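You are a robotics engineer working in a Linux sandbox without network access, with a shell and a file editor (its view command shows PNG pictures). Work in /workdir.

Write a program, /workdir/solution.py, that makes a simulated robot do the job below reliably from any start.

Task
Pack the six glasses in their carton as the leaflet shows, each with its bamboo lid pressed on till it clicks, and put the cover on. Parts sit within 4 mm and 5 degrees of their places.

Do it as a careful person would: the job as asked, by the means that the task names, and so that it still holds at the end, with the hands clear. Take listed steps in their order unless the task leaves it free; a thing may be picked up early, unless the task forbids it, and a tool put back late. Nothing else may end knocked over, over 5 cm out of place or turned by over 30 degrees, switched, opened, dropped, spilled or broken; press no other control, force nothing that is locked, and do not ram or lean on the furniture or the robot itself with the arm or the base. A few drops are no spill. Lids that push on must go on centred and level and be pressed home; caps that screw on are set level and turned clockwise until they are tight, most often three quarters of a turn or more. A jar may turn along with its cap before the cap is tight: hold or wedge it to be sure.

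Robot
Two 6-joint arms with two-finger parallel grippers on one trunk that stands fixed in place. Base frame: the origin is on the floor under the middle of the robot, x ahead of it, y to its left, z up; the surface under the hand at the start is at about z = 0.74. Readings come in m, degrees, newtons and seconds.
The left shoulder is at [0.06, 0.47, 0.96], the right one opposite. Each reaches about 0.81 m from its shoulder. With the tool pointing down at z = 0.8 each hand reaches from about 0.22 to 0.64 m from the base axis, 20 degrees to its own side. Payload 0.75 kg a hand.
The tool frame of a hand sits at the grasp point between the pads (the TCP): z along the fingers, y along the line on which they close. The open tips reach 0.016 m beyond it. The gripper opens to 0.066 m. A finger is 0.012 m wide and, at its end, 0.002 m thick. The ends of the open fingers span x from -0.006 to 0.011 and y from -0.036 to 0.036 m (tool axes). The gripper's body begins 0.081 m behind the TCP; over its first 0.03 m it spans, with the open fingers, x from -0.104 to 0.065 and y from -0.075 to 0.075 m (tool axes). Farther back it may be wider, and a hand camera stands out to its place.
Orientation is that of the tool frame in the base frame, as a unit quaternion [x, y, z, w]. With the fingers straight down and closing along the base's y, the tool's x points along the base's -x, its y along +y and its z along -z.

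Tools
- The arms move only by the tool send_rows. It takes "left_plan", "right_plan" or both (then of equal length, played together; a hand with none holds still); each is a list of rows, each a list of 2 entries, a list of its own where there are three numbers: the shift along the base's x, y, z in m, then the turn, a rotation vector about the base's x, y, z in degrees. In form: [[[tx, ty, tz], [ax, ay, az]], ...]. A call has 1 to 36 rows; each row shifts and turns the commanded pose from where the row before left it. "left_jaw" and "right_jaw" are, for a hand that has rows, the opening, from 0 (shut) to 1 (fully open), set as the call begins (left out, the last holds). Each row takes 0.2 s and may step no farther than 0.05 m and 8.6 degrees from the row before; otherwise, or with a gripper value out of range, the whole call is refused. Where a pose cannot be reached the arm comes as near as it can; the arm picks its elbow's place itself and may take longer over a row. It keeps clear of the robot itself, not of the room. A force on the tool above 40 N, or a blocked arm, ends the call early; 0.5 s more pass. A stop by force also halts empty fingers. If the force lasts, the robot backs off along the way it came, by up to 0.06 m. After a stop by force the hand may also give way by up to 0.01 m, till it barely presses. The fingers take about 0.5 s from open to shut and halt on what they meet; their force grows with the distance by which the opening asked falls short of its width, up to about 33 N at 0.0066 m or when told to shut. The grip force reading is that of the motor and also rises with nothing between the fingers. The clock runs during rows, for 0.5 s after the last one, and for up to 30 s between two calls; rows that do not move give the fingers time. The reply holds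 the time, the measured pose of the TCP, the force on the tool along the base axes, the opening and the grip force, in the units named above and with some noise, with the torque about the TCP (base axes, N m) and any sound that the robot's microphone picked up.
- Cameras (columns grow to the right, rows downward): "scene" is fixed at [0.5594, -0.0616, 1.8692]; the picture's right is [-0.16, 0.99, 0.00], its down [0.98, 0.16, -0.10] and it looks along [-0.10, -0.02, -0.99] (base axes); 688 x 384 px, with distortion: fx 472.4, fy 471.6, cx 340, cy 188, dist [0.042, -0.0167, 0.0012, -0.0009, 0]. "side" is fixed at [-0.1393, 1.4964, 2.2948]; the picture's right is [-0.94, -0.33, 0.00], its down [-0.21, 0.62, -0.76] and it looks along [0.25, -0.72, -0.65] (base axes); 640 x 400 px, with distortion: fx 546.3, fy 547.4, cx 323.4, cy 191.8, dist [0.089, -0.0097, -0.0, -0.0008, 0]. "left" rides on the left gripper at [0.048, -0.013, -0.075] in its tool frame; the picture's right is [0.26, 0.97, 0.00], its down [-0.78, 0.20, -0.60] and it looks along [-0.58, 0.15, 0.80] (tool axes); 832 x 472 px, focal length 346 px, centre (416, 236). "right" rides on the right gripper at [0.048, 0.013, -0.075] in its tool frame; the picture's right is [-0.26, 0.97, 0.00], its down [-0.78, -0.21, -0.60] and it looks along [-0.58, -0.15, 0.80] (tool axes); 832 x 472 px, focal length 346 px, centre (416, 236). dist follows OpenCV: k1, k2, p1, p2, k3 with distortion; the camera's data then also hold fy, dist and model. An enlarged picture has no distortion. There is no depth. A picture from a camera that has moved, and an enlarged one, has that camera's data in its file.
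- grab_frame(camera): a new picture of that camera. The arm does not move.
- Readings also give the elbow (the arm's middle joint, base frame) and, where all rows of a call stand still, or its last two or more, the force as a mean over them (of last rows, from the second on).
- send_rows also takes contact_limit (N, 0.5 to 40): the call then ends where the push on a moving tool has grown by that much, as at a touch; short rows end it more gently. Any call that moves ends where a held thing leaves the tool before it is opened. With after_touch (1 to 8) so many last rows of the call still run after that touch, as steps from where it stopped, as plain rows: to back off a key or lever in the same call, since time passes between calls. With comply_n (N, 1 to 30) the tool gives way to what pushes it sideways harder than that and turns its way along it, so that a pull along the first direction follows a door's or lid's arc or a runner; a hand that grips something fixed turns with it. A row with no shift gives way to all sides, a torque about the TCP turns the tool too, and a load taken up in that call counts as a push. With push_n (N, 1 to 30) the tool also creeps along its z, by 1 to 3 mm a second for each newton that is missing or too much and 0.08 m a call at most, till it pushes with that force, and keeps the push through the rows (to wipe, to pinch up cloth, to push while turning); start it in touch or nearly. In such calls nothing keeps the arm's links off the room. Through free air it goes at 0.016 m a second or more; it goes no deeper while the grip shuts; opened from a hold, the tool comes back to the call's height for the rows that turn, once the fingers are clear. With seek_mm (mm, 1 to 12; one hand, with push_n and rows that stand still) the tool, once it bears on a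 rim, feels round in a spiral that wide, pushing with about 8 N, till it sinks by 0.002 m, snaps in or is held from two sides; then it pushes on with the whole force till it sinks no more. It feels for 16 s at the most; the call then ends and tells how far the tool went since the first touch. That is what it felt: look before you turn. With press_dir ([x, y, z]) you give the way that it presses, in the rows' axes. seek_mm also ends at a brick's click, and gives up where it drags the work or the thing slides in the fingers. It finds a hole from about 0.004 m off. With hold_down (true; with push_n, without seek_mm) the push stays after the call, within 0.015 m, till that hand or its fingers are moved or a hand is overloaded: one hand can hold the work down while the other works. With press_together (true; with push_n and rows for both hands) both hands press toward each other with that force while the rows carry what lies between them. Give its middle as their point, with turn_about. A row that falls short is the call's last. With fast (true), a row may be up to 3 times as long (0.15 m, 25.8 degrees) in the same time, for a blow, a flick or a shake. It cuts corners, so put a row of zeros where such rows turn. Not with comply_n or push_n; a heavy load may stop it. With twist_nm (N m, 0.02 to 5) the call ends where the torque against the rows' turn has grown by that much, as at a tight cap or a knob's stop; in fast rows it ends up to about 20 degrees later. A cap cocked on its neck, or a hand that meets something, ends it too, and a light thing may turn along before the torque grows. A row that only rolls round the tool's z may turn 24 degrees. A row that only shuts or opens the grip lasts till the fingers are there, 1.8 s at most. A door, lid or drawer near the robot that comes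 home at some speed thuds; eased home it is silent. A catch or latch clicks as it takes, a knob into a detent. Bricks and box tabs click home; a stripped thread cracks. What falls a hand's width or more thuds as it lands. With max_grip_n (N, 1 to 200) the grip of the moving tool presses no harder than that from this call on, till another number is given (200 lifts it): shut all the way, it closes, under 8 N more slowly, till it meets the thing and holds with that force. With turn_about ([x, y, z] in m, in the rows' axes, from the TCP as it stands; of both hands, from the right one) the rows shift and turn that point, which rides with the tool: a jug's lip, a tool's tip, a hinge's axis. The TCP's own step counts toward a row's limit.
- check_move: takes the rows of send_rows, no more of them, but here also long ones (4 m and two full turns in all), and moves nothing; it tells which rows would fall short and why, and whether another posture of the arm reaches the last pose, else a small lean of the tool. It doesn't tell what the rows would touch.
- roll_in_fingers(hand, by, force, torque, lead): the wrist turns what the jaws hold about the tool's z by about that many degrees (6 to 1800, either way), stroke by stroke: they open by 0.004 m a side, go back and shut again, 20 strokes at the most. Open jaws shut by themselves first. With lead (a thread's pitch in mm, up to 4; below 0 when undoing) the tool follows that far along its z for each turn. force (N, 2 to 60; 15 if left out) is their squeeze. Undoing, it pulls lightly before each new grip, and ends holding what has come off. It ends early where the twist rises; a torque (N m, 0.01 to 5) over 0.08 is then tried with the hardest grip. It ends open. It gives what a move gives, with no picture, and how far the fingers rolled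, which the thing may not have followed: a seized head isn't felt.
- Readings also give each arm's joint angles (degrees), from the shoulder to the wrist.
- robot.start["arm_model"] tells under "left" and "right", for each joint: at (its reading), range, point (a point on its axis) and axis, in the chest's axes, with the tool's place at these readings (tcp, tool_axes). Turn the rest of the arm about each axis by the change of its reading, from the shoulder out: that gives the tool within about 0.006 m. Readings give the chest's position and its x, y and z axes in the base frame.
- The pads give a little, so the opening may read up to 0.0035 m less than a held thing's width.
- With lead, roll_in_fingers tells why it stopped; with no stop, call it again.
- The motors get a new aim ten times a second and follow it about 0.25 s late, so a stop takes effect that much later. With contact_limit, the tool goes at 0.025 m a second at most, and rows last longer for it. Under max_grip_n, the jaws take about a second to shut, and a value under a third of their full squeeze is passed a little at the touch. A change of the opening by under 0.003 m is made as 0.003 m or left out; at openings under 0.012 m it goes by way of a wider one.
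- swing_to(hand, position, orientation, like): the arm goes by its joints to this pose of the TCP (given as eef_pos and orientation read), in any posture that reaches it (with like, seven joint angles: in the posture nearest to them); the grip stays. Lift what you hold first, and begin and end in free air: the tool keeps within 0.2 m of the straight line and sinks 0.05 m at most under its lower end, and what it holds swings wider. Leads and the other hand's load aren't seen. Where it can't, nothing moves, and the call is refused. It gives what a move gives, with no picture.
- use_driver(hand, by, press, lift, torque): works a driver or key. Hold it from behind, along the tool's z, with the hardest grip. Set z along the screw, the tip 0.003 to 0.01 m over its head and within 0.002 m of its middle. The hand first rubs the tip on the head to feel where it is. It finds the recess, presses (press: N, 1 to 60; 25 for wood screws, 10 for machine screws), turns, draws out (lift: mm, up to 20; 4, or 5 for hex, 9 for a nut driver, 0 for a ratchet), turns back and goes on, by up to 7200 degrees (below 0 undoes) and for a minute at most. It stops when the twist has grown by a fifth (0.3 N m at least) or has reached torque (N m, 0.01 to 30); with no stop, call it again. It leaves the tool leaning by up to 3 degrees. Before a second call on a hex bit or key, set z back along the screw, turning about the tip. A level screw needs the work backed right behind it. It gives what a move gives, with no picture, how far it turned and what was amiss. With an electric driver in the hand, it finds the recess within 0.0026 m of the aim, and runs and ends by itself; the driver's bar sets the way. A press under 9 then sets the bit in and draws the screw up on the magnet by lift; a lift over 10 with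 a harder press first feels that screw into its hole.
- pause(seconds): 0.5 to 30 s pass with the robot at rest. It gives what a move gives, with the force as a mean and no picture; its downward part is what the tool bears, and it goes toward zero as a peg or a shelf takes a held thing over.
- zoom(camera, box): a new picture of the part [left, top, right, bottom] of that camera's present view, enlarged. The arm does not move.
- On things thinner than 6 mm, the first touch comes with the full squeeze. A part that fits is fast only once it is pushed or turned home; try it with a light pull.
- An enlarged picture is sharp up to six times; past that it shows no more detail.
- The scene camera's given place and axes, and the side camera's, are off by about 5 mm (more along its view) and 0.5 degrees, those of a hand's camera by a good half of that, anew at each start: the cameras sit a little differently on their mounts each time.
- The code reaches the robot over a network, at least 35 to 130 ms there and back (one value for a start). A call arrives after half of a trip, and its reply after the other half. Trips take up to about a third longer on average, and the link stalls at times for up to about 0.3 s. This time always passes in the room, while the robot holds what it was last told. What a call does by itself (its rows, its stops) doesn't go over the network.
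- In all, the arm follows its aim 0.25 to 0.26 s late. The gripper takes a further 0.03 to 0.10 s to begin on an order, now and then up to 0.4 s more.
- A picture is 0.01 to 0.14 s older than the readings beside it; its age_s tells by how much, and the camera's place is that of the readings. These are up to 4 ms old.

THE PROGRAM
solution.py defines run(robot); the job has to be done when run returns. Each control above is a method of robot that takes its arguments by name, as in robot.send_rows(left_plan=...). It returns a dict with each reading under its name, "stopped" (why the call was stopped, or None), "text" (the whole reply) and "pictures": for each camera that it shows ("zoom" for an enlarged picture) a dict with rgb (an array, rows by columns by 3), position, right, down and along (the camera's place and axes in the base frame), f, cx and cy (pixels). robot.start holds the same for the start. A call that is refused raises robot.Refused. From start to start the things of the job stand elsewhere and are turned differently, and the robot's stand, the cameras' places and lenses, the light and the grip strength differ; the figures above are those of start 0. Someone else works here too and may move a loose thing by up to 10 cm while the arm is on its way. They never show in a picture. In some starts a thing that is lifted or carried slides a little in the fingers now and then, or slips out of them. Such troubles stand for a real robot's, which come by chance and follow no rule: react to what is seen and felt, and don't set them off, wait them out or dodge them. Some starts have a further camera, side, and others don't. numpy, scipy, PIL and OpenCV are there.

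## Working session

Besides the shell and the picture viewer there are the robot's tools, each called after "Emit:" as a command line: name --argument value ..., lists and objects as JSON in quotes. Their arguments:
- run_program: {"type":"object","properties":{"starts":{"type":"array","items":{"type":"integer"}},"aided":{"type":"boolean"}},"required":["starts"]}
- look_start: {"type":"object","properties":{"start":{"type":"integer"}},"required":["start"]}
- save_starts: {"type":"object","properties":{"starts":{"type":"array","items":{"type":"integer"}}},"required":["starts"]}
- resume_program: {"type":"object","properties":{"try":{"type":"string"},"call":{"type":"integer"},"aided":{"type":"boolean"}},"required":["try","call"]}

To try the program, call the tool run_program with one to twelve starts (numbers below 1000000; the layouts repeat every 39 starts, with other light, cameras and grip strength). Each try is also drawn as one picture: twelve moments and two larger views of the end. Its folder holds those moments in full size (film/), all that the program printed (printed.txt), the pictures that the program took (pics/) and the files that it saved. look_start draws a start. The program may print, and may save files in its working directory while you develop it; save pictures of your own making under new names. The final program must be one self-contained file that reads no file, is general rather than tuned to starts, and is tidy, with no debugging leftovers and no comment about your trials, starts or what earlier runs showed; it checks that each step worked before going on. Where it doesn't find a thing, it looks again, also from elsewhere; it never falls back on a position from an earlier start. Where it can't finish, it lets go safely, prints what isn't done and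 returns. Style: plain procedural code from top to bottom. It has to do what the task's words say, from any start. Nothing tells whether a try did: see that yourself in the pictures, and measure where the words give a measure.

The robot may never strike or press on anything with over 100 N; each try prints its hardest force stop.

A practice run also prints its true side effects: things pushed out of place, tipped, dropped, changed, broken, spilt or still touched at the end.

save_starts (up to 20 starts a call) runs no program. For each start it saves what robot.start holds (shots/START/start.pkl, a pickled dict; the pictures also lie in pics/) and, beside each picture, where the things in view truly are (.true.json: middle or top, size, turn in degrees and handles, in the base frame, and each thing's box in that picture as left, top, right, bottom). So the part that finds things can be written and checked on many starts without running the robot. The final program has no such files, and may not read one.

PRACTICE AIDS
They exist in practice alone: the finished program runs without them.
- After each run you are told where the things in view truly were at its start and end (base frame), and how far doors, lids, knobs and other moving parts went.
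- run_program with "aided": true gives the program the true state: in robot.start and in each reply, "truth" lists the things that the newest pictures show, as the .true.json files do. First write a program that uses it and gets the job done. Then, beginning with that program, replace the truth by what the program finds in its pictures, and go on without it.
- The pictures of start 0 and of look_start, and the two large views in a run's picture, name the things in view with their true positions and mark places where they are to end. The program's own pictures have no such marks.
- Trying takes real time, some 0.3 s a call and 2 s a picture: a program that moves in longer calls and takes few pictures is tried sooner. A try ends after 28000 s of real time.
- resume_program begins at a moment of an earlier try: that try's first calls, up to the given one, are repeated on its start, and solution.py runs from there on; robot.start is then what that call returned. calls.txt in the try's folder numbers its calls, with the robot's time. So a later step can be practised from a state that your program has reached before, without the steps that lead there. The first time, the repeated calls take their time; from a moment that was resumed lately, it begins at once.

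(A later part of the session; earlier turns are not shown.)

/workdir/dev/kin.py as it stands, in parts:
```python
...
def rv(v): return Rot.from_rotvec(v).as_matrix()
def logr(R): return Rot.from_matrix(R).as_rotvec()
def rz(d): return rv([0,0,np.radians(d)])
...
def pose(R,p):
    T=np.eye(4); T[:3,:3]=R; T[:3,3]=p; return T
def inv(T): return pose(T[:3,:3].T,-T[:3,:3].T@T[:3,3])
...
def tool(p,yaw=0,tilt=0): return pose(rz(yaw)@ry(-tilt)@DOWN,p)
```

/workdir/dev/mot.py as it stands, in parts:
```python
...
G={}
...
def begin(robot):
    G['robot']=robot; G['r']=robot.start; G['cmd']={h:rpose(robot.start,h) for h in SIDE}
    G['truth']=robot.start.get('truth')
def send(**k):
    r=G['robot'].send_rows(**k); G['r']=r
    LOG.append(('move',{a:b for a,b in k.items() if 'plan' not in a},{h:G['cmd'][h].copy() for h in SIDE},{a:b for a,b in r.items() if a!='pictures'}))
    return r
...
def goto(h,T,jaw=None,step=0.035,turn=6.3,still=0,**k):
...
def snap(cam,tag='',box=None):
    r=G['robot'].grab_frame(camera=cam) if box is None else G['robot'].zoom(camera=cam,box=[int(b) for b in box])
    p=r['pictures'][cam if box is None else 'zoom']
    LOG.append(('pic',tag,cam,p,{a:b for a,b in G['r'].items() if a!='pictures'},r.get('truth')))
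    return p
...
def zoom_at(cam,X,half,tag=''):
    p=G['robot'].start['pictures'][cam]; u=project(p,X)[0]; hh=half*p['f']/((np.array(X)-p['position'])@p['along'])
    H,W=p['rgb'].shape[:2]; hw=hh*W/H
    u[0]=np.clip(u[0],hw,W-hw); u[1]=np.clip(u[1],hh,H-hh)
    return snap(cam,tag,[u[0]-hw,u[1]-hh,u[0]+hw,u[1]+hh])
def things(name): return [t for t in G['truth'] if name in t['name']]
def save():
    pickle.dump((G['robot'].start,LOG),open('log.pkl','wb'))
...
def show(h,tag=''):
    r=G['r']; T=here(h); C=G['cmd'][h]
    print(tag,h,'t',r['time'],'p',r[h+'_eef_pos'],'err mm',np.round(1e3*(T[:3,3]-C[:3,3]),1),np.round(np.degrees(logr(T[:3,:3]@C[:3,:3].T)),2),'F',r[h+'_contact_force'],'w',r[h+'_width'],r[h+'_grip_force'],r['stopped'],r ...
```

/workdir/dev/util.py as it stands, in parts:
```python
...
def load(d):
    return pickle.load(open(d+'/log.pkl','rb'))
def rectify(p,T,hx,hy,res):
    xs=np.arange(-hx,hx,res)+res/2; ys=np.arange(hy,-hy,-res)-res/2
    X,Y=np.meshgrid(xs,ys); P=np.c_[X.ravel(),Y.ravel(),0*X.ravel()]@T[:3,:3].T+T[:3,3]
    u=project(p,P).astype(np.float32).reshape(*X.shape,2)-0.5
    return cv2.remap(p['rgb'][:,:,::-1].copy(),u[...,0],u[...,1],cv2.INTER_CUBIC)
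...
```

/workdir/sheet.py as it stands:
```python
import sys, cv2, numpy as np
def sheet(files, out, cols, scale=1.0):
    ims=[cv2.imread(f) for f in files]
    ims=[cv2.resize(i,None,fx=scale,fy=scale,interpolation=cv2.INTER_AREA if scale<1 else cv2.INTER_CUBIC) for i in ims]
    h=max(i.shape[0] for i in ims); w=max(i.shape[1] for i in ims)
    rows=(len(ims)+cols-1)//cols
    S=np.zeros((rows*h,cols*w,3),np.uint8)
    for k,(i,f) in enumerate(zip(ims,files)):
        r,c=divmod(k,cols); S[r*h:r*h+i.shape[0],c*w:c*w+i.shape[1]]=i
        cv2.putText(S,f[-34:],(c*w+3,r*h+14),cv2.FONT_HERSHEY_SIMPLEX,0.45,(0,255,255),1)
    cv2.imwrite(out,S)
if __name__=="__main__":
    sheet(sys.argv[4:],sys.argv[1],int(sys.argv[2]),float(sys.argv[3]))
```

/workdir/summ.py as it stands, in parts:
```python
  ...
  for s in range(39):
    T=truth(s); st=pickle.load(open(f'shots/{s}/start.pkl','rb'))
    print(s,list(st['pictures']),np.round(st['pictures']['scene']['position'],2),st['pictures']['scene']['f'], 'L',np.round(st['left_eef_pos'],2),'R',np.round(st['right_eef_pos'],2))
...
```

View /workdir/v/a.png

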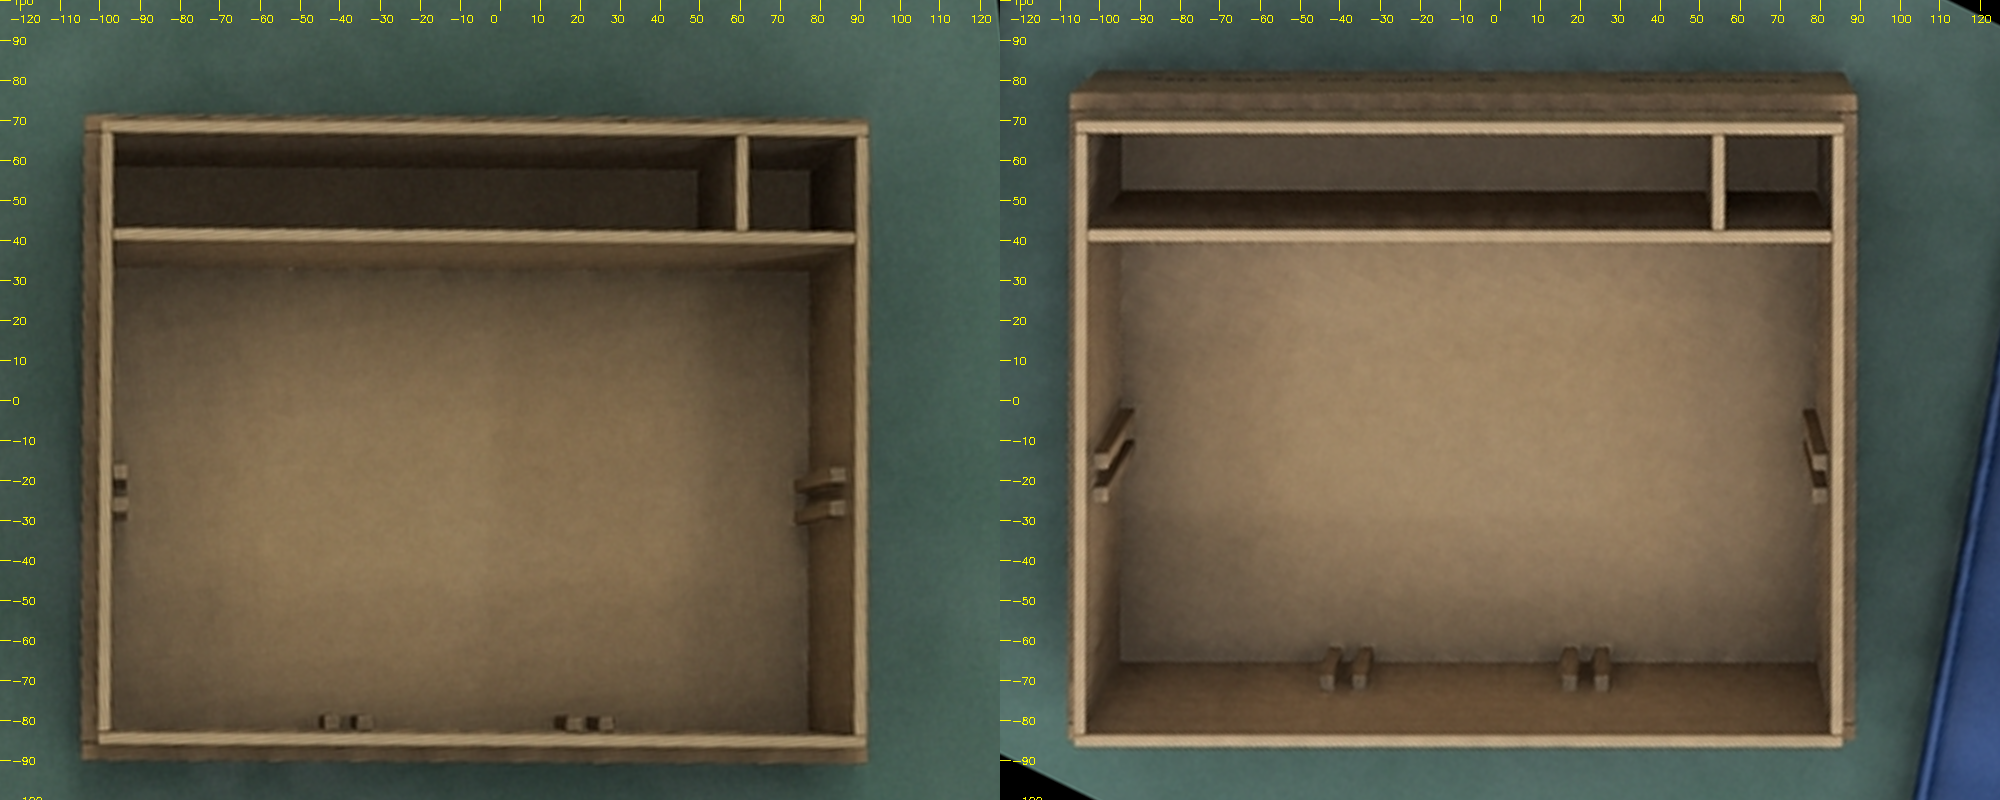

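```bash
cd /workdir; cat > dev/vis0.py <<'EOF'
from util import *
def campose(p): return pose(np.array([p['right'],p['down'],p['along']]).T,p['position'])
def orth(T):
    U,_,V=np.linalg.svd(T[:3,:3]); return pose(U@V,T[:3,3])
def proj(p,C,X):
    Y=(X-C[:3,3])@C[:3,:3]; x=Y[:,0]/Y[:,2]; y=Y[:,1]/Y[:,2]
    if 'dist' in p:
        k1,k2,p1,p2,k3=p['dist']; r2=x*x+y*y; g=1+k1*r2+k2*r2**2+k3*r2**3
        x,y=x*g+2*p1*x*y+p2*(r2+2*x*x),y*g+p1*(r2+2*y*y)+2*p2*x*y
    return np.c_[p['cx']+p['f']*x,p['cy']+p.get('fy',p['f'])*y]-0.5
def tf(T,P): return P@T[:3,:3].T+T[:3,3]
def build(edges,boxes,step=4):
    P=[];D=[];S=[];I=[]
    for i,(a,b,s,n) in enumerate(edges):
        a=np.array(a,float);b=np.array(b,float)
        t=(np.arange(n)+0.5)/n
        P.append(a+t[:,None]*(b-a)); D.append(np.tile((b-a)/np.linalg.norm(b-a),(n,1))); S.append(np.tile(s,(n,1))); I+= [i]*n
    return dict(P=np.vstack(P)*1e-3,D=np.vstack(D),S=np.vstack(S).astype(float),I=np.array(I),B=np.array(boxes,float)*1e-3)
def hidden(B,o,P,eps=2e-4):
    d=P-o; d[np.abs(d)<1e-9]=1e-9
    lo=(B[None,:,0::2]+eps-o)/d[:,None]; hi=(B[None,:,1::2]-eps-o)/d[:,None]
    a=np.minimum(lo,hi).max(2); b=np.maximum(lo,hi).min(2)
    return ((a<b)&(a<1)&(b>0)).any(1)
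CG=dict(ox=100.5,oy=82.5,oh=55.,nx=96.,ny=78.,h=78.,ix=93.,iy=75.,p0=48.,p1=51.,t0=64.,t1=67.,fl=3.)
def carton(g):
    ox,oy,oh,nx,ny,h,ix,iy,p0,p1,t0,t1,fl=[g[k] for k in CG]
    E=[]
    def rect(x0,x1,y0,y1,z,s,nx_,ny_,m=2):
        E.extend([((x0+m,y0,z),(x1-m,y0,z),(0,s,0),nx_),((x0+m,y1,z),(x1-m,y1,z),(0,-s,0),nx_),((x0,y0+m,z),(x0,y1-m,z),(s,0,0),ny_),((x1,y0+m,z),(x1,y1-m,z),(-s,0,0),ny_)])
    rect(-nx,nx,-ny,ny,h,1,45,38); rect(-ix,ix,-iy,p0,h,-1,45,30); rect(-ix,t0,p1,iy,h,-1,38,6); rect(t1,ix,p1,iy,h,-1,6,6)
    rect(-ox,ox,-oy,oy,oh,1,45,38)
    rect(-ox,ox,-oy,oy,0,0,45,38)
    for sx in (-1,1):
        for sy in (-1,1): E.append(((sx*ox,sy*oy,3),(sx*ox,sy*oy,oh-3),(0,0,0),12))
    B=[(-ox,-ix,-oy,oy,0,oh),(ix,ox,-oy,oy,0,oh),(-ox,ox,-oy,-iy,0,oh),(-ox,ox,iy,oy,0,oh),
       (-nx,-ix,-ny,ny,0,h),(ix,nx,-ny,ny,0,h),(-nx,nx,-ny,-iy,0,h),(-nx,nx,iy,ny,0,h),(-ix,ix,p0,p1,0,h),(t0,t1,p1,iy,0,h),(-ox,ox,-oy,oy,0,fl)]
    return build(E,B)
def prep(p):
    im=p['rgb'].astype(np.float32); p['img']=im
    return im
def measure(p,C,T,M,rng,mask=None):
    X=tf(T,M['P']); u=proj(p,C,X); t=proj(p,C,X+1e-4*M['D']@T[:3,:3].T)-u; t/=np.linalg.norm(t,axis=1)[:,None]+1e-12
    n=np.c_[-t[:,1],t[:,0]]; s=np.sign(((proj(p,C,X+1e-4*M['S']@T[:3,:3].T)-u)*n).sum(1))
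    H,W=p['rgb'].shape[:2]
    ok=~hidden(M['B'],tf(inv(T),C[:3,3]),M['P'])&(u[:,0]>3)&(u[:,0]<W-4)&(u[:,1]>3)&(u[:,1]<H-4)&((X-C[:3,3])@C[:3,2]>0.02)
    if mask is not None: ok&=~mask[np.clip(u[:,1].astype(int),0,H-1),np.clip(u[:,0].astype(int),0,W-1)]
    i=np.flatnonzero(ok); u,t,n,s=u[i],t[i],n[i],s[i]
    k=np.arange(-rng-1.5,rng+1.51,0.5)
    pr=0
    for a in (-2,-1,0,1,2):
        q=(u[:,None]+a*t[:,None]+k[None,:,None]*n[:,None]).astype(np.float32)
        pr=pr+cv2.remap(p['img'],q[...,0],q[...,1],cv2.INTER_LINEAR,borderMode=cv2.BORDER_REPLICATE)/5
    g=pr[:,4:]-pr[:,:-4]; k=k[2:-2]
    sc=np.where(s[:,None]!=0,g[...,0]*s[:,None],np.linalg.norm(g,axis=2)/1.3)
    pk=(sc[:,1:-1]>=sc[:,:-2])&(sc[:,1:-1]>sc[:,2:])&(sc[:,1:-1]>5)
    j=np.argmax(np.where(pk,np.minimum(sc[:,1:-1],30)*np.exp(-0.5*(k[1:-1]/(0.7*rng))**2),0),1)+1
    r=np.arange(len(i)); a,b,c=sc[r,j-1],sc[r,j],sc[r,j+1]
    d=k[j]+0.5*np.clip(0.5*(a-c)/np.minimum(a-2*b+c,-1e-6),-1,1)
    f=pk[r,j-1]
    return i[f],u[f]+d[f,None]*n[f],n[f],b[f],len(i)
def nudge(T,x): return pose(rv(x[3:])@T[:3,:3],T[:3,3]+x[:3])
def coarse(p,C,T,M,mask,span=40):
    R=cv2.GaussianBlur(p['img'][...,0],(0,0),1.0); gx=cv2.Sobel(R,cv2.CV_32F,1,0)/8; gy=cv2.Sobel(R,cv2.CV_32F,0,1)/8
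    m=np.hypot(gx,gy); w=1/(m+4); gx*=w; gy*=w
    if mask is not None: gx[mask]=0; gy[mask]=0
    H,W=R.shape; best=(-1,None)
    X=tf(T,M['P']); vis=~hidden(M['B'],tf(inv(T),C[:3,3]),M['P'])&(np.abs(M['S']).sum(1)>0)
    X=X[vis]
    pad=span+2; gx=np.pad(gx,pad); gy=np.pad(gy,pad)
    sh=np.arange(-span,span+1,2)
    for roll in np.arange(-6,6.1,1):
      for dz in (-0.02,-0.01,0,0.01,0.02):
        C2=pose(rz(roll)@C[:3,:3],C[:3,3]+[0,0,dz])
        u=proj(p,C2,X); t=proj(p,C2,X+1e-4*M['D'][vis]@T[:3,:3].T)-u; t/=np.linalg.norm(t,axis=1)[:,None]
        n=np.c_[-t[:,1],t[:,0]]; n*=np.sign(((proj(p,C2,X+1e-4*M['S'][vis]@T[:3,:3].T)-u)*n).sum(1))[:,None]
        ok=(u[:,0]>0)&(u[:,0]<W-1)&(u[:,1]>0)&(u[:,1]<H-1)
        S=np.zeros((len(sh),len(sh)),np.float32)
        for (a,b),(nx,ny) in zip(np.round(u[ok]).astype(int)+pad,n[ok]):
            S+=gx[b-span:b+span+1:2,a-span:a+span+1:2]*nx+gy[b-span:b+span+1:2,a-span:a+span+1:2]*ny
        j=np.unravel_index(S.argmax(),S.shape)
        if S[j]>best[0]: best=(S[j],C2,u[ok]+[sh[j[1]],sh[j[0]]],X[ok])
    _,C2,u,X=best
    for it in range(4):
        r=(u-proj(p,C2,X)).ravel(); J=np.array([(proj(p,nudge(C2,e*1e-6),X)-proj(p,C2,X)).ravel()/1e-6 for e in np.eye(6)]).T
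        C2=nudge(C2,np.linalg.solve(J.T@J+np.diag([1e5]*3+[1e3]*3),J.T@r))
    return C2
def refine(p,C,T,M,mask,rngs=(5,4,3,2,2,2)):
    for rng in rngs:
        i,u,n,b,nv=measure(p,C,T,M,rng,mask); X=tf(T,M['P'][i])
        for it in range(3):
            u0=proj(p,C,X); r=((u-u0)*n).sum(1)
            J=np.array([((proj(p,nudge(C,e*1e-6),X)-u0)*n).sum(1)/1e-6 for e in np.eye(6)]).T
            w=np.minimum(b,25)/25/(1+(r/(0.25*rng))**2)**2
            Hh=(J*w[:,None]).T@J+np.diag([1e3]*3+[1e2]*3)
            C=nudge(C,np.linalg.solve(Hh,J.T@(w*r)))
    return C,(i,u,n,b,nv,r),Hh
def draw(p,C,T,M,m=None,sc=2):
    im=cv2.resize(p['rgb'][:,:,::-1].copy(),None,fx=sc,fy=sc,interpolation=cv2.INTER_CUBIC)
    vis=~hidden(M['B'],tf(inv(T),C[:3,3]),M['P'])
    for u in proj(p,C,tf(T,M['P'][vis])):
        if np.abs(u).max()<5000: cv2.circle(im,tuple(np.round((u+0.5)*sc-0.5).astype(int)),1,(0,0,255),-1)
    return im
EOF
cat > t1.py <<'EOF'
from dev.util import *
from vis0 import *
from scipy.optimize import least_squares
data=[]
for s in [0,1,9,20]:
    st,L=load(f'runs/006_start{s}')
    c=st['truth'][0]; T=pose(rz(c['yaw']),[*c['centre'][:2],0.74])
    pics=[e for e in L if e[0]=='pic' and e[1]=='carton']
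    hand=np.array([e[3]['rgb'].max(2) for e in pics if e[2]=='right'])
    mask=np.zeros((472,832),np.uint8); cv2.fillPoly(mask,[np.array([(0,390),(100,305),(200,288),(405,152),(575,216),(640,203),(720,260),(790,380),(805,472),(0,472)])],1); mask=mask>0
    for e in pics:
        p=e[3]; prep(p); m=mask if e[2]=='right' else None
        C0=orth(campose(p)); M=carton(CG)
        C=coarse(p,C0,T,M,m); C,meas,Hh=refine(p,C,T,M,m)
        data.append(dict(s=s,cam=e[2],p=p,C0=C0,C=C,T=T,m=m,r=e[4]))
        print(s,e[2],len(meas[0]),meas[4],'rms %.2f'%np.sqrt(np.median(meas[5]**2)),1e3*(C[:3,3]-C0[:3,3]),np.degrees(logr(C[:3,:3]@C0[:3,:3].T)))
pickle.dump(data,open('v/data.pkl','wb'))
d=data[1]; a=draw(d['p'],d['C'],d['T'],M); d=data[3]; b=draw(d['p'],d['C'],d['T'],M)
cv2.imwrite('v/a.png',np.hstack([a[:780,200:1100],b[:780,500:1400]]))
EOF
python3 t1.py
```

```text
0 scene 603 613 rms 0.13 [ 8.4824  0.1715 -1.3863] [-0.4583  0.6707  0.2611]
0 side 630 634 rms 0.08 [ 4.8283 -0.733   2.933 ] [-0.1745 -0.1872 -0.4822]
0 right 182 182 rms 0.21 [ 7.3943 -2.7663 -6.7377] [-1.2155  0.3892 -1.3091]
0 right 223 223 rms 0.12 [ 4.1662  0.1193 -9.5507] [-2.1644  0.3594 -1.3964]
0 right 194 201 rms 0.20 [ 5.9036  1.6726 -7.6437] [-1.2691  0.5652 -1.4469]
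0 right 182 182 rms 0.13 [ 3.1408  2.2664 -7.8956] [-2.2379  0.1214 -1.6375]
0 right 100 245 rms 0.16 [16.4454 17.5419 33.2501] [-3.1891  0.5001 -1.5033]
0 right 285 285 rms 0.10 [ 2.2453  0.7924 -7.0742] [-1.3024  0.0373 -1.9196]
0 right 166 295 rms 0.17 [3.47   1.8141 8.0911] [ 1.143   2.1674 -1.2779]
0 right 292 303 rms 0.10 [-0.9942 -0.0941 -7.7925] [-1.046  -0.4393 -1.9238]
0 right 209 209 rms 0.17 [ 7.0577 -4.9333 -8.6381] [-1.3259  0.0845 -1.6253]
0 right 211 219 rms 0.09 [ -9.477  -13.042   -5.0985] [ 0.9483 -3.063  -1.96  ]
0 right 185 211 rms 0.09 [-4.2007 -3.6323  0.5962] [-1.4662  0.5933 -1.2668]
1 scene 620 621 rms 0.17 [1.2608 9.138  4.6848] [ 0.2162 -0.195  -0.7623]
1 side 632 633 rms 0.15 [-7.1477  0.6424  1.4805] [-0.1046  0.0581 -0.6418]
1 right 221 259 rms 0.17 [3.7434 4.6727 2.5406] [-0.6123 -0.8253 -2.5418]
1 right 254 264 rms 0.17 [4.6104 2.0956 0.9778] [-1.2732 -0.5476 -2.8411]
1 right 194 211 rms 0.24 [2.2035 5.6002 3.066 ] [-0.8672 -0.5695 -2.3491]
1 right 217 231 rms 0.16 [5.885  7.9112 1.1754] [-2.0585 -0.3106 -2.883 ]
1 right 92 174 rms 0.10 [-9.8474 15.7347 11.1574] [-1.3599 -1.4171 -2.5008]
1 right 212 224 rms 0.16 [-13.6314   8.9972   6.264 ] [-1.2903 -4.7374 -2.4406]
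1 right 100 221 rms 0.18 [-4.6086  4.8922 -5.8806] [ 3.1926  1.778  -2.8034]
1 right 174 210 rms 0.08 [-14.7732  -2.539   19.3186] [ 0.8272 -2.3467 -2.5637]
1 right 188 209 rms 0.22 [5.5545 2.9682 2.8943] [-0.5633 -0.8387 -2.9202]
1 right 307 307 rms 0.18 [ 4.7984  2.5568 -0.1085] [-1.846  -0.1209 -2.6504]
1 right 260 264 rms 0.20 [11.2105 -4.8374 -1.6752] [ 0.3605  2.3707 -2.3339]
9 scene 614 618 rms 0.12 [4.3849 1.0108 0.0435] [-0.4852 -0.3238  0.1823]
9 side 614 618 rms 0.16 [-4.7684 -1.9715 -0.4317] [0.3302 0.2333 0.5911]
9 right 164 262 rms 0.21 [-15.6305  15.5401 -11.9494] [ -3.3486 -11.1717  -2.0558]
9 right 193 209 rms 0.06 [-2.3364 -0.3532  4.7894] [-2.0642 -1.8558 -0.879 ]
9 right 163 247 rms 0.17 [-27.6366  -1.836    9.7661] [  0.8725 -10.6218   0.4192]
9 right 184 196 rms 0.07 [-8.1777 13.2602  4.1218] [-3.7633 -2.9663 -1.0652]
9 right 120 209 rms 0.16 [ -3.8506  23.9232 -11.0776] [-3.8368 -0.2573  0.1844]
9 right 218 218 rms 0.09 [-5.0253  3.3175  1.9377] [-1.7067 -2.1585 -1.471 ]
9 right 191 191 rms 0.19 [-4.0808  4.4628  1.4265] [-3.1299 -1.1804 -0.8016]
9 right 230 230 rms 0.05 [-6.7827  4.2246  3.0153] [-1.8405 -2.742  -1.2685]
9 right 228 228 rms 0.15 [ 0.247   5.196  -2.7505] [-1.8501 -2.0887 -0.894 ]
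9 right 205 205 rms 0.11 [-0.7828  5.2083 -6.1782] [-2.6601 -1.0238 -0.3676]
9 right 230 230 rms 0.15 [ 0.3166  2.6023 -4.8538] [-1.7247 -0.6069 -0.25  ]
20 scene 627 632 rms 0.10 [-2.2649  5.5671  6.1816] [-0.5175  0.1133 -0.0161]
20 side 629 634 rms 0.16 [-2.5338 -0.2971  0.6539] [-0.3048  0.0178 -0.2966]
20 right 207 207 rms 0.17 [-2.0784  2.2037  1.8845] [ 0.0397 -0.4643 -0.2766]
20 right 295 297 rms 0.09 [-4.4462  2.2438 -0.5749] [-0.6871 -0.9949 -0.6024]
20 right 189 255 rms 0.16 [ 8.9308 -4.1668 22.9114] [ 0.5017  0.6464 -0.0455]
20 right 285 291 rms 0.06 [-4.1125  5.3616  1.6332] [-1.3644 -1.1039 -0.5924]
20 right 191 195 rms 0.11 [-2.5625  2.6867  1.7073] [-1.2014 -0.7552 -0.2387]
20 right 226 226 rms 0.15 [-3.1982  5.6431  1.5371] [-1.4036 -1.0737 -0.5131]
20 right 177 199 rms 0.09 [-3.2161  1.8628  2.3162] [-1.083  -1.0289 -0.4729]
20 right 211 211 rms 0.08 [-0.3426  3.378   1.3689] [-0.706  -0.5473 -0.6116]
20 right 200 202 rms 0.14 [ 1.1595  1.26   -2.0582] [ 0.4293 -0.2966 -0.6879]
20 right 280 284 rms 0.10 [ 2.6629  8.9846 -1.3643] [-2.3224  0.8103 -0.1973]
20 right 221 231 rms 0.18 [-2.0437 -6.6401  0.7069] [ 2.2086 -0.5189 -0.3562]
```

View /workdir/v/a.png

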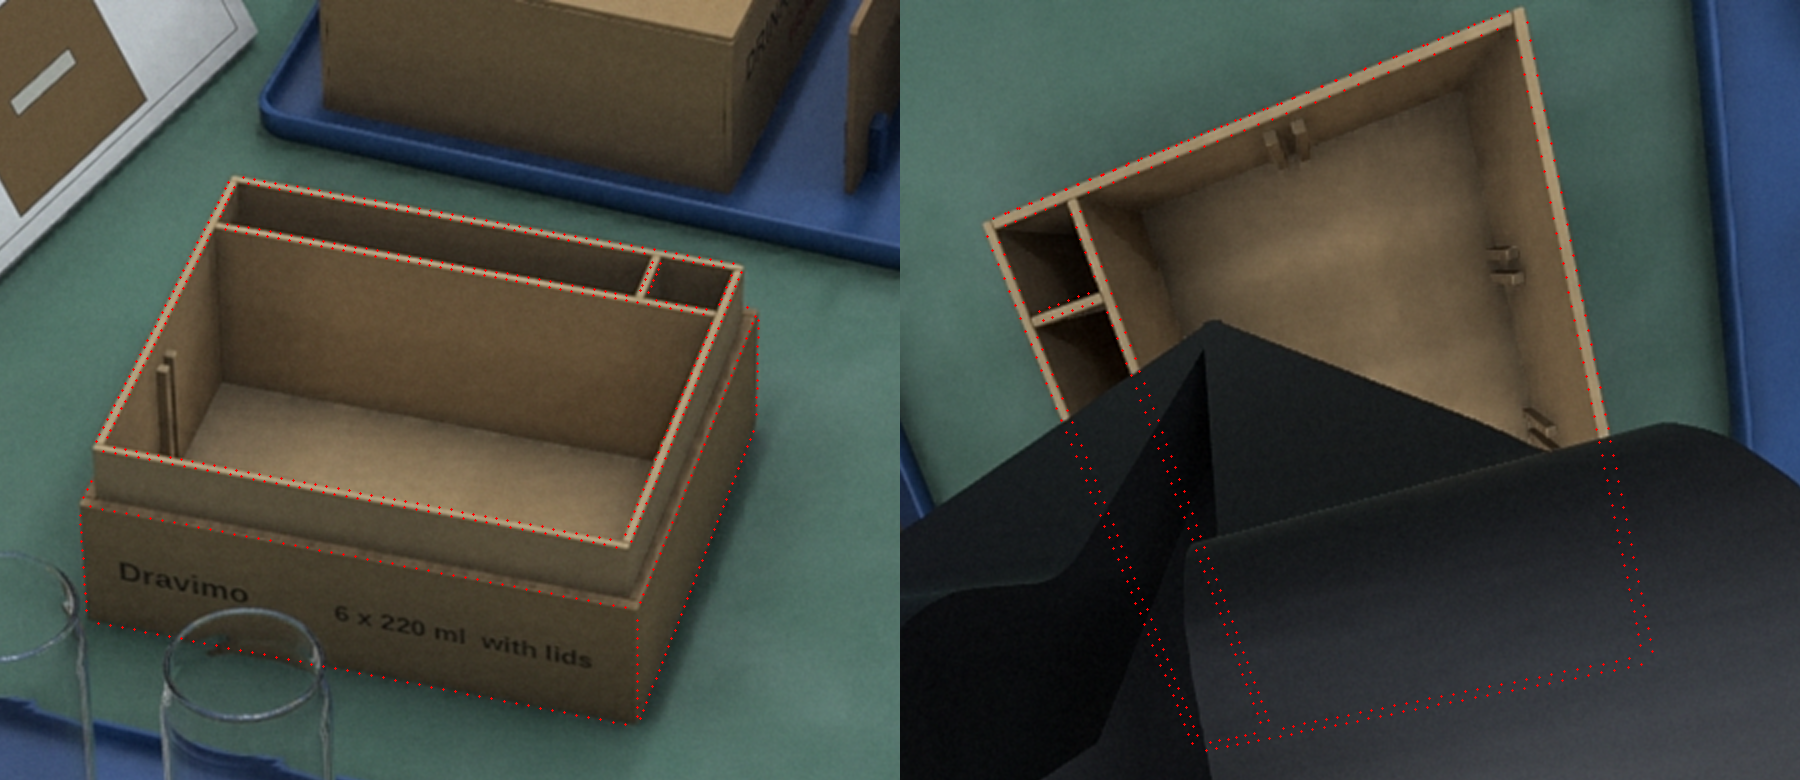

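```bash
cd /workdir && cat > dev/e2.py <<'EOF'
def run(robot):
    begin(robot)
    try:
        h='left'; goto(h,tool([0.3,0.45,1.05]))
        h='right'
        c=things('six-cell')[0]; C=pose(rz(c['yaw']),[*c['centre'][:2],0.74])
        g=C@tool([0,0.063,0.075],180 if abs(c['yaw'])>90 else 0)
        up=lambda T,d: pose(T[:3,:3],T[:3,3]+[0,0,d])
        goto(h,up(g,0.1),jaw=1); show(h); snap(h); goto(h,g,step=0.015); show(h); snap(h)
        goto(h,g,jaw=0,still=6,max_grip_n=12); show(h,'grip'); snap(h); snap('side')
        goto(h,up(g,0.03),step=0.01,still=3); show(h,'lift'); print(G['r']['right_mean force']); zoom_at('side',C[:3,3],0.2)
        C2=pose(rz(c['yaw']+45),[0.40,C[1,3]-0.0,0.74])
        g2=C2@inv(C)@g
        goto(h,up(g2,0.03),step=0.015,turn=4); show(h,'moved'); zoom_at('side',C[:3,3],0.2)
        goto(h,up(g2,-0.02),step=0.005,contact_limit=5); show(h,'down'); print(G['r']['text'])
        goto(h,G['cmd'][h],jaw=1,still=4); show(h,'open')
        goto(h,up(G['cmd'][h],0.1)); show(h,'up')
    finally: save()
EOF
cat dev/kin.py dev/mot.py dev/e2.py > solution.py
```

```text
(no output)
```

Emit:
run_program --starts '[0]' --aided true

```text
start 0: the program ran to its end; ended at 22 s after 15 calls; force stops 0; side effects: none; picture: runs/007_start0/film.png
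truly, at the start (base frame, m): six-cell carton middle [0.476, -0.124, 0.779], turned -177.0 degrees; small can glass middle [0.461, 0.271, 0.801], turned 90.0 degrees; small can glass middle [0.462, 0.176, 0.801], turned 130.0 degrees; small can glass middle [0.462, 0.081, 0.801], turned 170.0 degrees; small can glass middle [0.547, 0.271, 0.801], turned -150.0 degrees; small can glass middle [0.721, 0.109, 0.796], turned -178.0 degrees; small can glass middle [0.548, 0.081, 0.801], turned -70.0 degrees; long divider middle [0.385, -0.435, 0.785], turned -90.0 degrees; short divider middle [0.347, -0.435, 0.785], turned -90.0 degrees; short divider middle [0.309, -0.435, 0.785], turned -90.0 degrees; straw box middle [0.51, -0.582, 0.795], turned 0.0 degrees; brush tube middle [0.35, -0.575, 0.801], turned 90.0 degrees; carton cover middle [0.51, -0.43, 0.796], turned -90.0 degrees; small bamboo lid middle [0.375, 0.27, 0.753], turned 90.0 degrees; small bamboo lid middle [0.376, 0.175, 0.753], turned 145.0 degrees; small bamboo lid middle [0.376, 0.08, 0.753], turned -160.0 degrees
truly, at the end (base frame, m): six-cell carton middle [0.401, -0.127, 0.779], turned -133.0 degrees; small can glass middle [0.461, 0.271, 0.801], turned 90.0 degrees; small can glass middle [0.462, 0.176, 0.801], turned 130.0 degrees; small can glass middle [0.462, 0.081, 0.801], turned 170.0 degrees; small can glass middle [0.547, 0.271, 0.801], turned -150.0 degrees; small can glass middle [0.721, 0.109, 0.796], turned -178.0 degrees; small can glass middle [0.548, 0.081, 0.801], turned -70.0 degrees; long divider middle [0.385, -0.435, 0.785], turned -90.0 degrees; short divider middle [0.347, -0.435, 0.785], turned -90.0 degrees; short divider middle [0.309, -0.435, 0.785], turned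 -90.0 degrees; straw box middle [0.51, -0.582, 0.795], turned 0.0 degrees; brush tube middle [0.35, -0.575, 0.801], turned 90.0 degrees; carton cover middle [0.51, -0.43, 0.796], turned -90.0 degrees; small bamboo lid middle [0.375, 0.27, 0.753], turned 90.0 degrees; small bamboo lid middle [0.376, 0.175, 0.753], turned 145.0 degrees; small bamboo lid middle [0.376, 0.08, 0.753], turned -160.0 degrees
 right t 4.9 p [0.4728, -0.1872, 0.9117] err mm [-6.5 -0.3 -3.3] [-0.13  0.46  0.09] F [-3.7, -1.7, 0.4] w 0.066 0.0 None 
 right t 6.9 p [0.4765, -0.1869, 0.8178] err mm [-2.8  0.   2.8] [ 0.35 -0.33 -0.02] F [0.6, 0.7, 0.7] w 0.066 0.0 None 
grip right t 11.5 p [0.4757, -0.1881, 0.8143] err mm [-3.6 -1.2 -0.7] [0.23 0.01 0.21] F [-0.5, -0.2, 2.9] w 0.03 9.7 None 
lift right t 13.6 p [0.4717, -0.1915, 0.8295] err mm [ -7.6  -4.6 -15.5] [-1.08  1.81  0.33] F [1.5, 0.5, -3.6] w 0.0297 10.5 None 
[0.03, 0.58, -3.77]
moved right t 16.6 p [0.4433, -0.1711, 0.8307] err mm [ -3.5  -4.9 -14.3] [-0.43  1.81 -0.35] F [3.9, 3.1, -3.7] w 0.0297 9.8 None 
STOP right stopped in row 9 (right hand): the force on the tool changed by as much as was asked; the commanded pose now lies on the row's line, as far along as the tool got
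down right t 19.1 p [0.4439, -0.1702, 0.8142] err mm [0. 0. 0.] [0. 0. 0.] F [-1.9, -1.8, -2.6] w 0.0297 9.8 stopped in row 9 (right hand): the force on the tool changed by as much as was asked; the commanded pose now lies on the row's line, as far along as the tool got 
time: 19.1
left_eef_pos: [0.3011, 0.4485, 1.056]
left_orientation: [0.0, 1.0, -0.008, -0.002]
left_contact_force: [0.5, -0.5, 0.6]
left_moment: [0.03, -0.01, 0.01]
left_width: 0.066
left_grip_force: 0.0
left_joint angles: [4.3, -22.1, 0.0, 113.0, 0.9, 89.2, 4.3]
left_elbow: [0.0029, 0.4739, 1.2601]
right_eef_pos: [0.4439, -0.1702, 0.8142]
right_orientation: [-0.407, 0.913, 0.006, -0.006]
right_contact_force: [-1.9, -1.8, -2.6]
right_moment: [-0.03, -0.1, 0.03]
right_width: 0.0297
right_grip_force: 9.8
right_joint angles: [37.7, 37.2, 0.0, 82.6, 0.9, 60.8, -10.9]
right_elbow: [0.2408, -0.3301, 1.163]
right joints allow a turn about the tool's z of: [180.0, -160.0]
chest position: [-0.0001, 0.0, 0.9601]
chest axes: [[1.0, 0.0, 0.0], [0.0, 1.0, 0.0], [0.0, 0.0, 1.0]]
stopped in row 9 (right hand): the force on the tool changed by as much as was asked; the commanded pose now lies on the row's line, as far along as the tool got
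open right t 20.9 p [0.4437, -0.1704, 0.8142] err mm [-0.2 -0.2  0. ] [-0.15  0.06  0.  ] F [-0.2, 0.8, -0.9] w 0.0657 0.1 None 
up right t 22.0 p [0.4441, -0.1698, 0.9019] err mm [  0.2   0.4 -12.3] [-0.92  1.22  0.12] F [0.8, 1.1, -1.2] w 0.0657 0.1 None
```

```bash
cd /workdir; d=$(ls -d runs/*start0 | tail -1); head -12 $d/printed.txt;  python3 sheet.py v/a.png 2 1 $(ls $d/pics/*.png | grep -v 000_ | sed -n '1p;3p;5p;6p')
```

```text
 right t 4.9 p [0.4728, -0.1872, 0.9117] err mm [-6.5 -0.3 -3.3] [-0.13  0.46  0.09] F [-3.7, -1.7, 0.4] w 0.066 0.0 None 
 right t 6.9 p [0.4765, -0.1869, 0.8178] err mm [-2.8  0.   2.8] [ 0.35 -0.33 -0.02] F [0.6, 0.7, 0.7] w 0.066 0.0 None 
grip right t 11.5 p [0.4757, -0.1881, 0.8143] err mm [-3.6 -1.2 -0.7] [0.23 0.01 0.21] F [-0.5, -0.2, 2.9] w 0.03 9.7 None 
lift right t 13.6 p [0.4717, -0.1915, 0.8295] err mm [ -7.6  -4.6 -15.5] [-1.08  1.81  0.33] F [1.5, 0.5, -3.6] w 0.0297 10.5 None 
[0.03, 0.58, -3.77]
moved right t 16.6 p [0.4433, -0.1711, 0.8307] err mm [ -3.5  -4.9 -14.3] [-0.43  1.81 -0.35] F [3.9, 3.1, -3.7] w 0.0297 9.8 None 
STOP right stopped in row 9 (right hand): the force on the tool changed by as much as was asked; the commanded pose now lies on the row's line, as far along as the tool got
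down right t 19.1 p [0.4439, -0.1702, 0.8142] err mm [0. 0. 0.] [0. 0. 0.] F [-1.9, -1.8, -2.6] w 0.0297 9.8 stopped in row 9 (right hand): the force on the tool changed by as much as was asked; the commanded pose now lies on the row's line, as far along as the tool got 
time: 19.1
left_eef_pos: [0.3011, 0.4485, 1.056]
left_orientation: [0.0, 1.0, -0.008, -0.002]
left_contact_force: [0.5, -0.5, 0.6]
```

View /workdir/v/a.png

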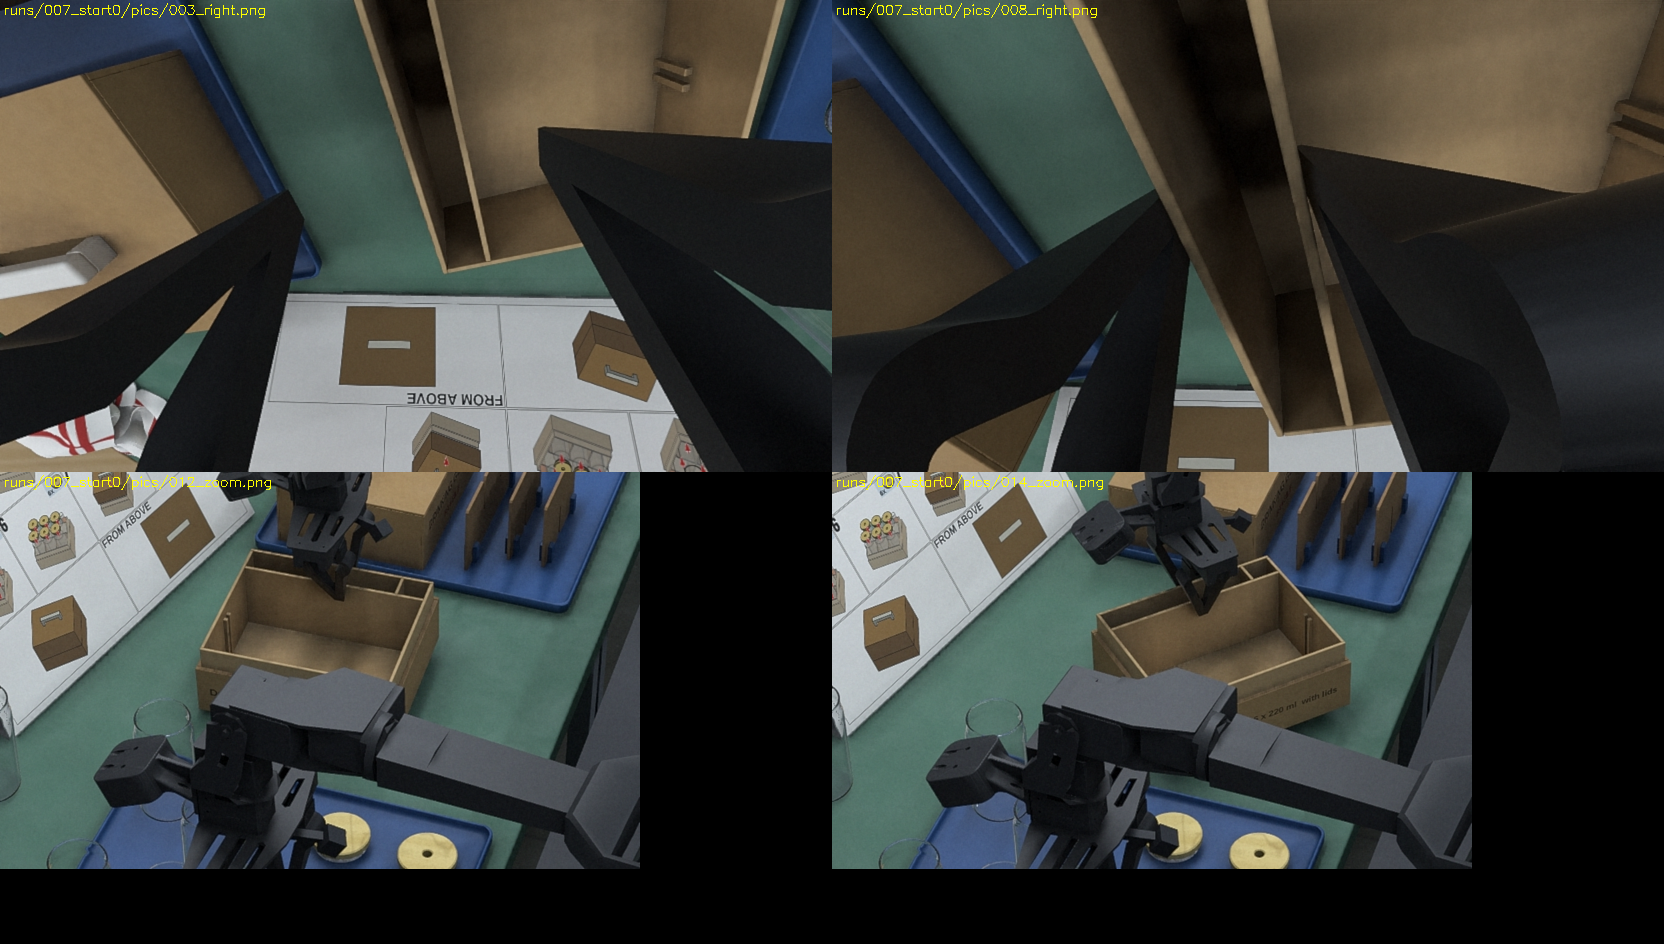

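```bash
cd /workdir; cat > t1.py <<'EOF'
from dev.util import *
ims=[]
for s in [0,3,6,9,13,14,17,22,25,28,34,35]:
    st=pickle.load(open(f'shots/{s}/start.pkl','rb'))
    p=st['pictures']['scene']
    T=pose(rz(-90),[0.55,0,0.745])
    im=rectify(p,T,0.7,0.36,0.002)
    for x in np.arange(0.2,0.91,0.1): 
        r=int((0.91-x)/0.002); cv2.line(im,(0,r),(15,r),(0,255,255),1); cv2.line(im,(340,r),(360,r),(0,255,255),1); cv2.putText(im,'%.1f'%x,(18,r+4),0,0.35,(0,255,255),1)
    for h in (1,-1):
        for rad in (0.587,0.70): cv2.circle(im,(int((0.7-h*0.47)/0.002),int((0.91-0.06)/0.002)),int(rad/0.002),(0,0,255) if rad<0.6 else (0,160,255),1)
    cv2.putText(im,str(s),(650,20),0,0.7,(0,255,255),2)
    ims.append(im[:360,:700])
cv2.imwrite('v/a.png',np.vstack([np.hstack(ims[i:i+3]) for i in range(0,12,3)]))
EOF
python3 t1.py
```

```text
(no output)
```

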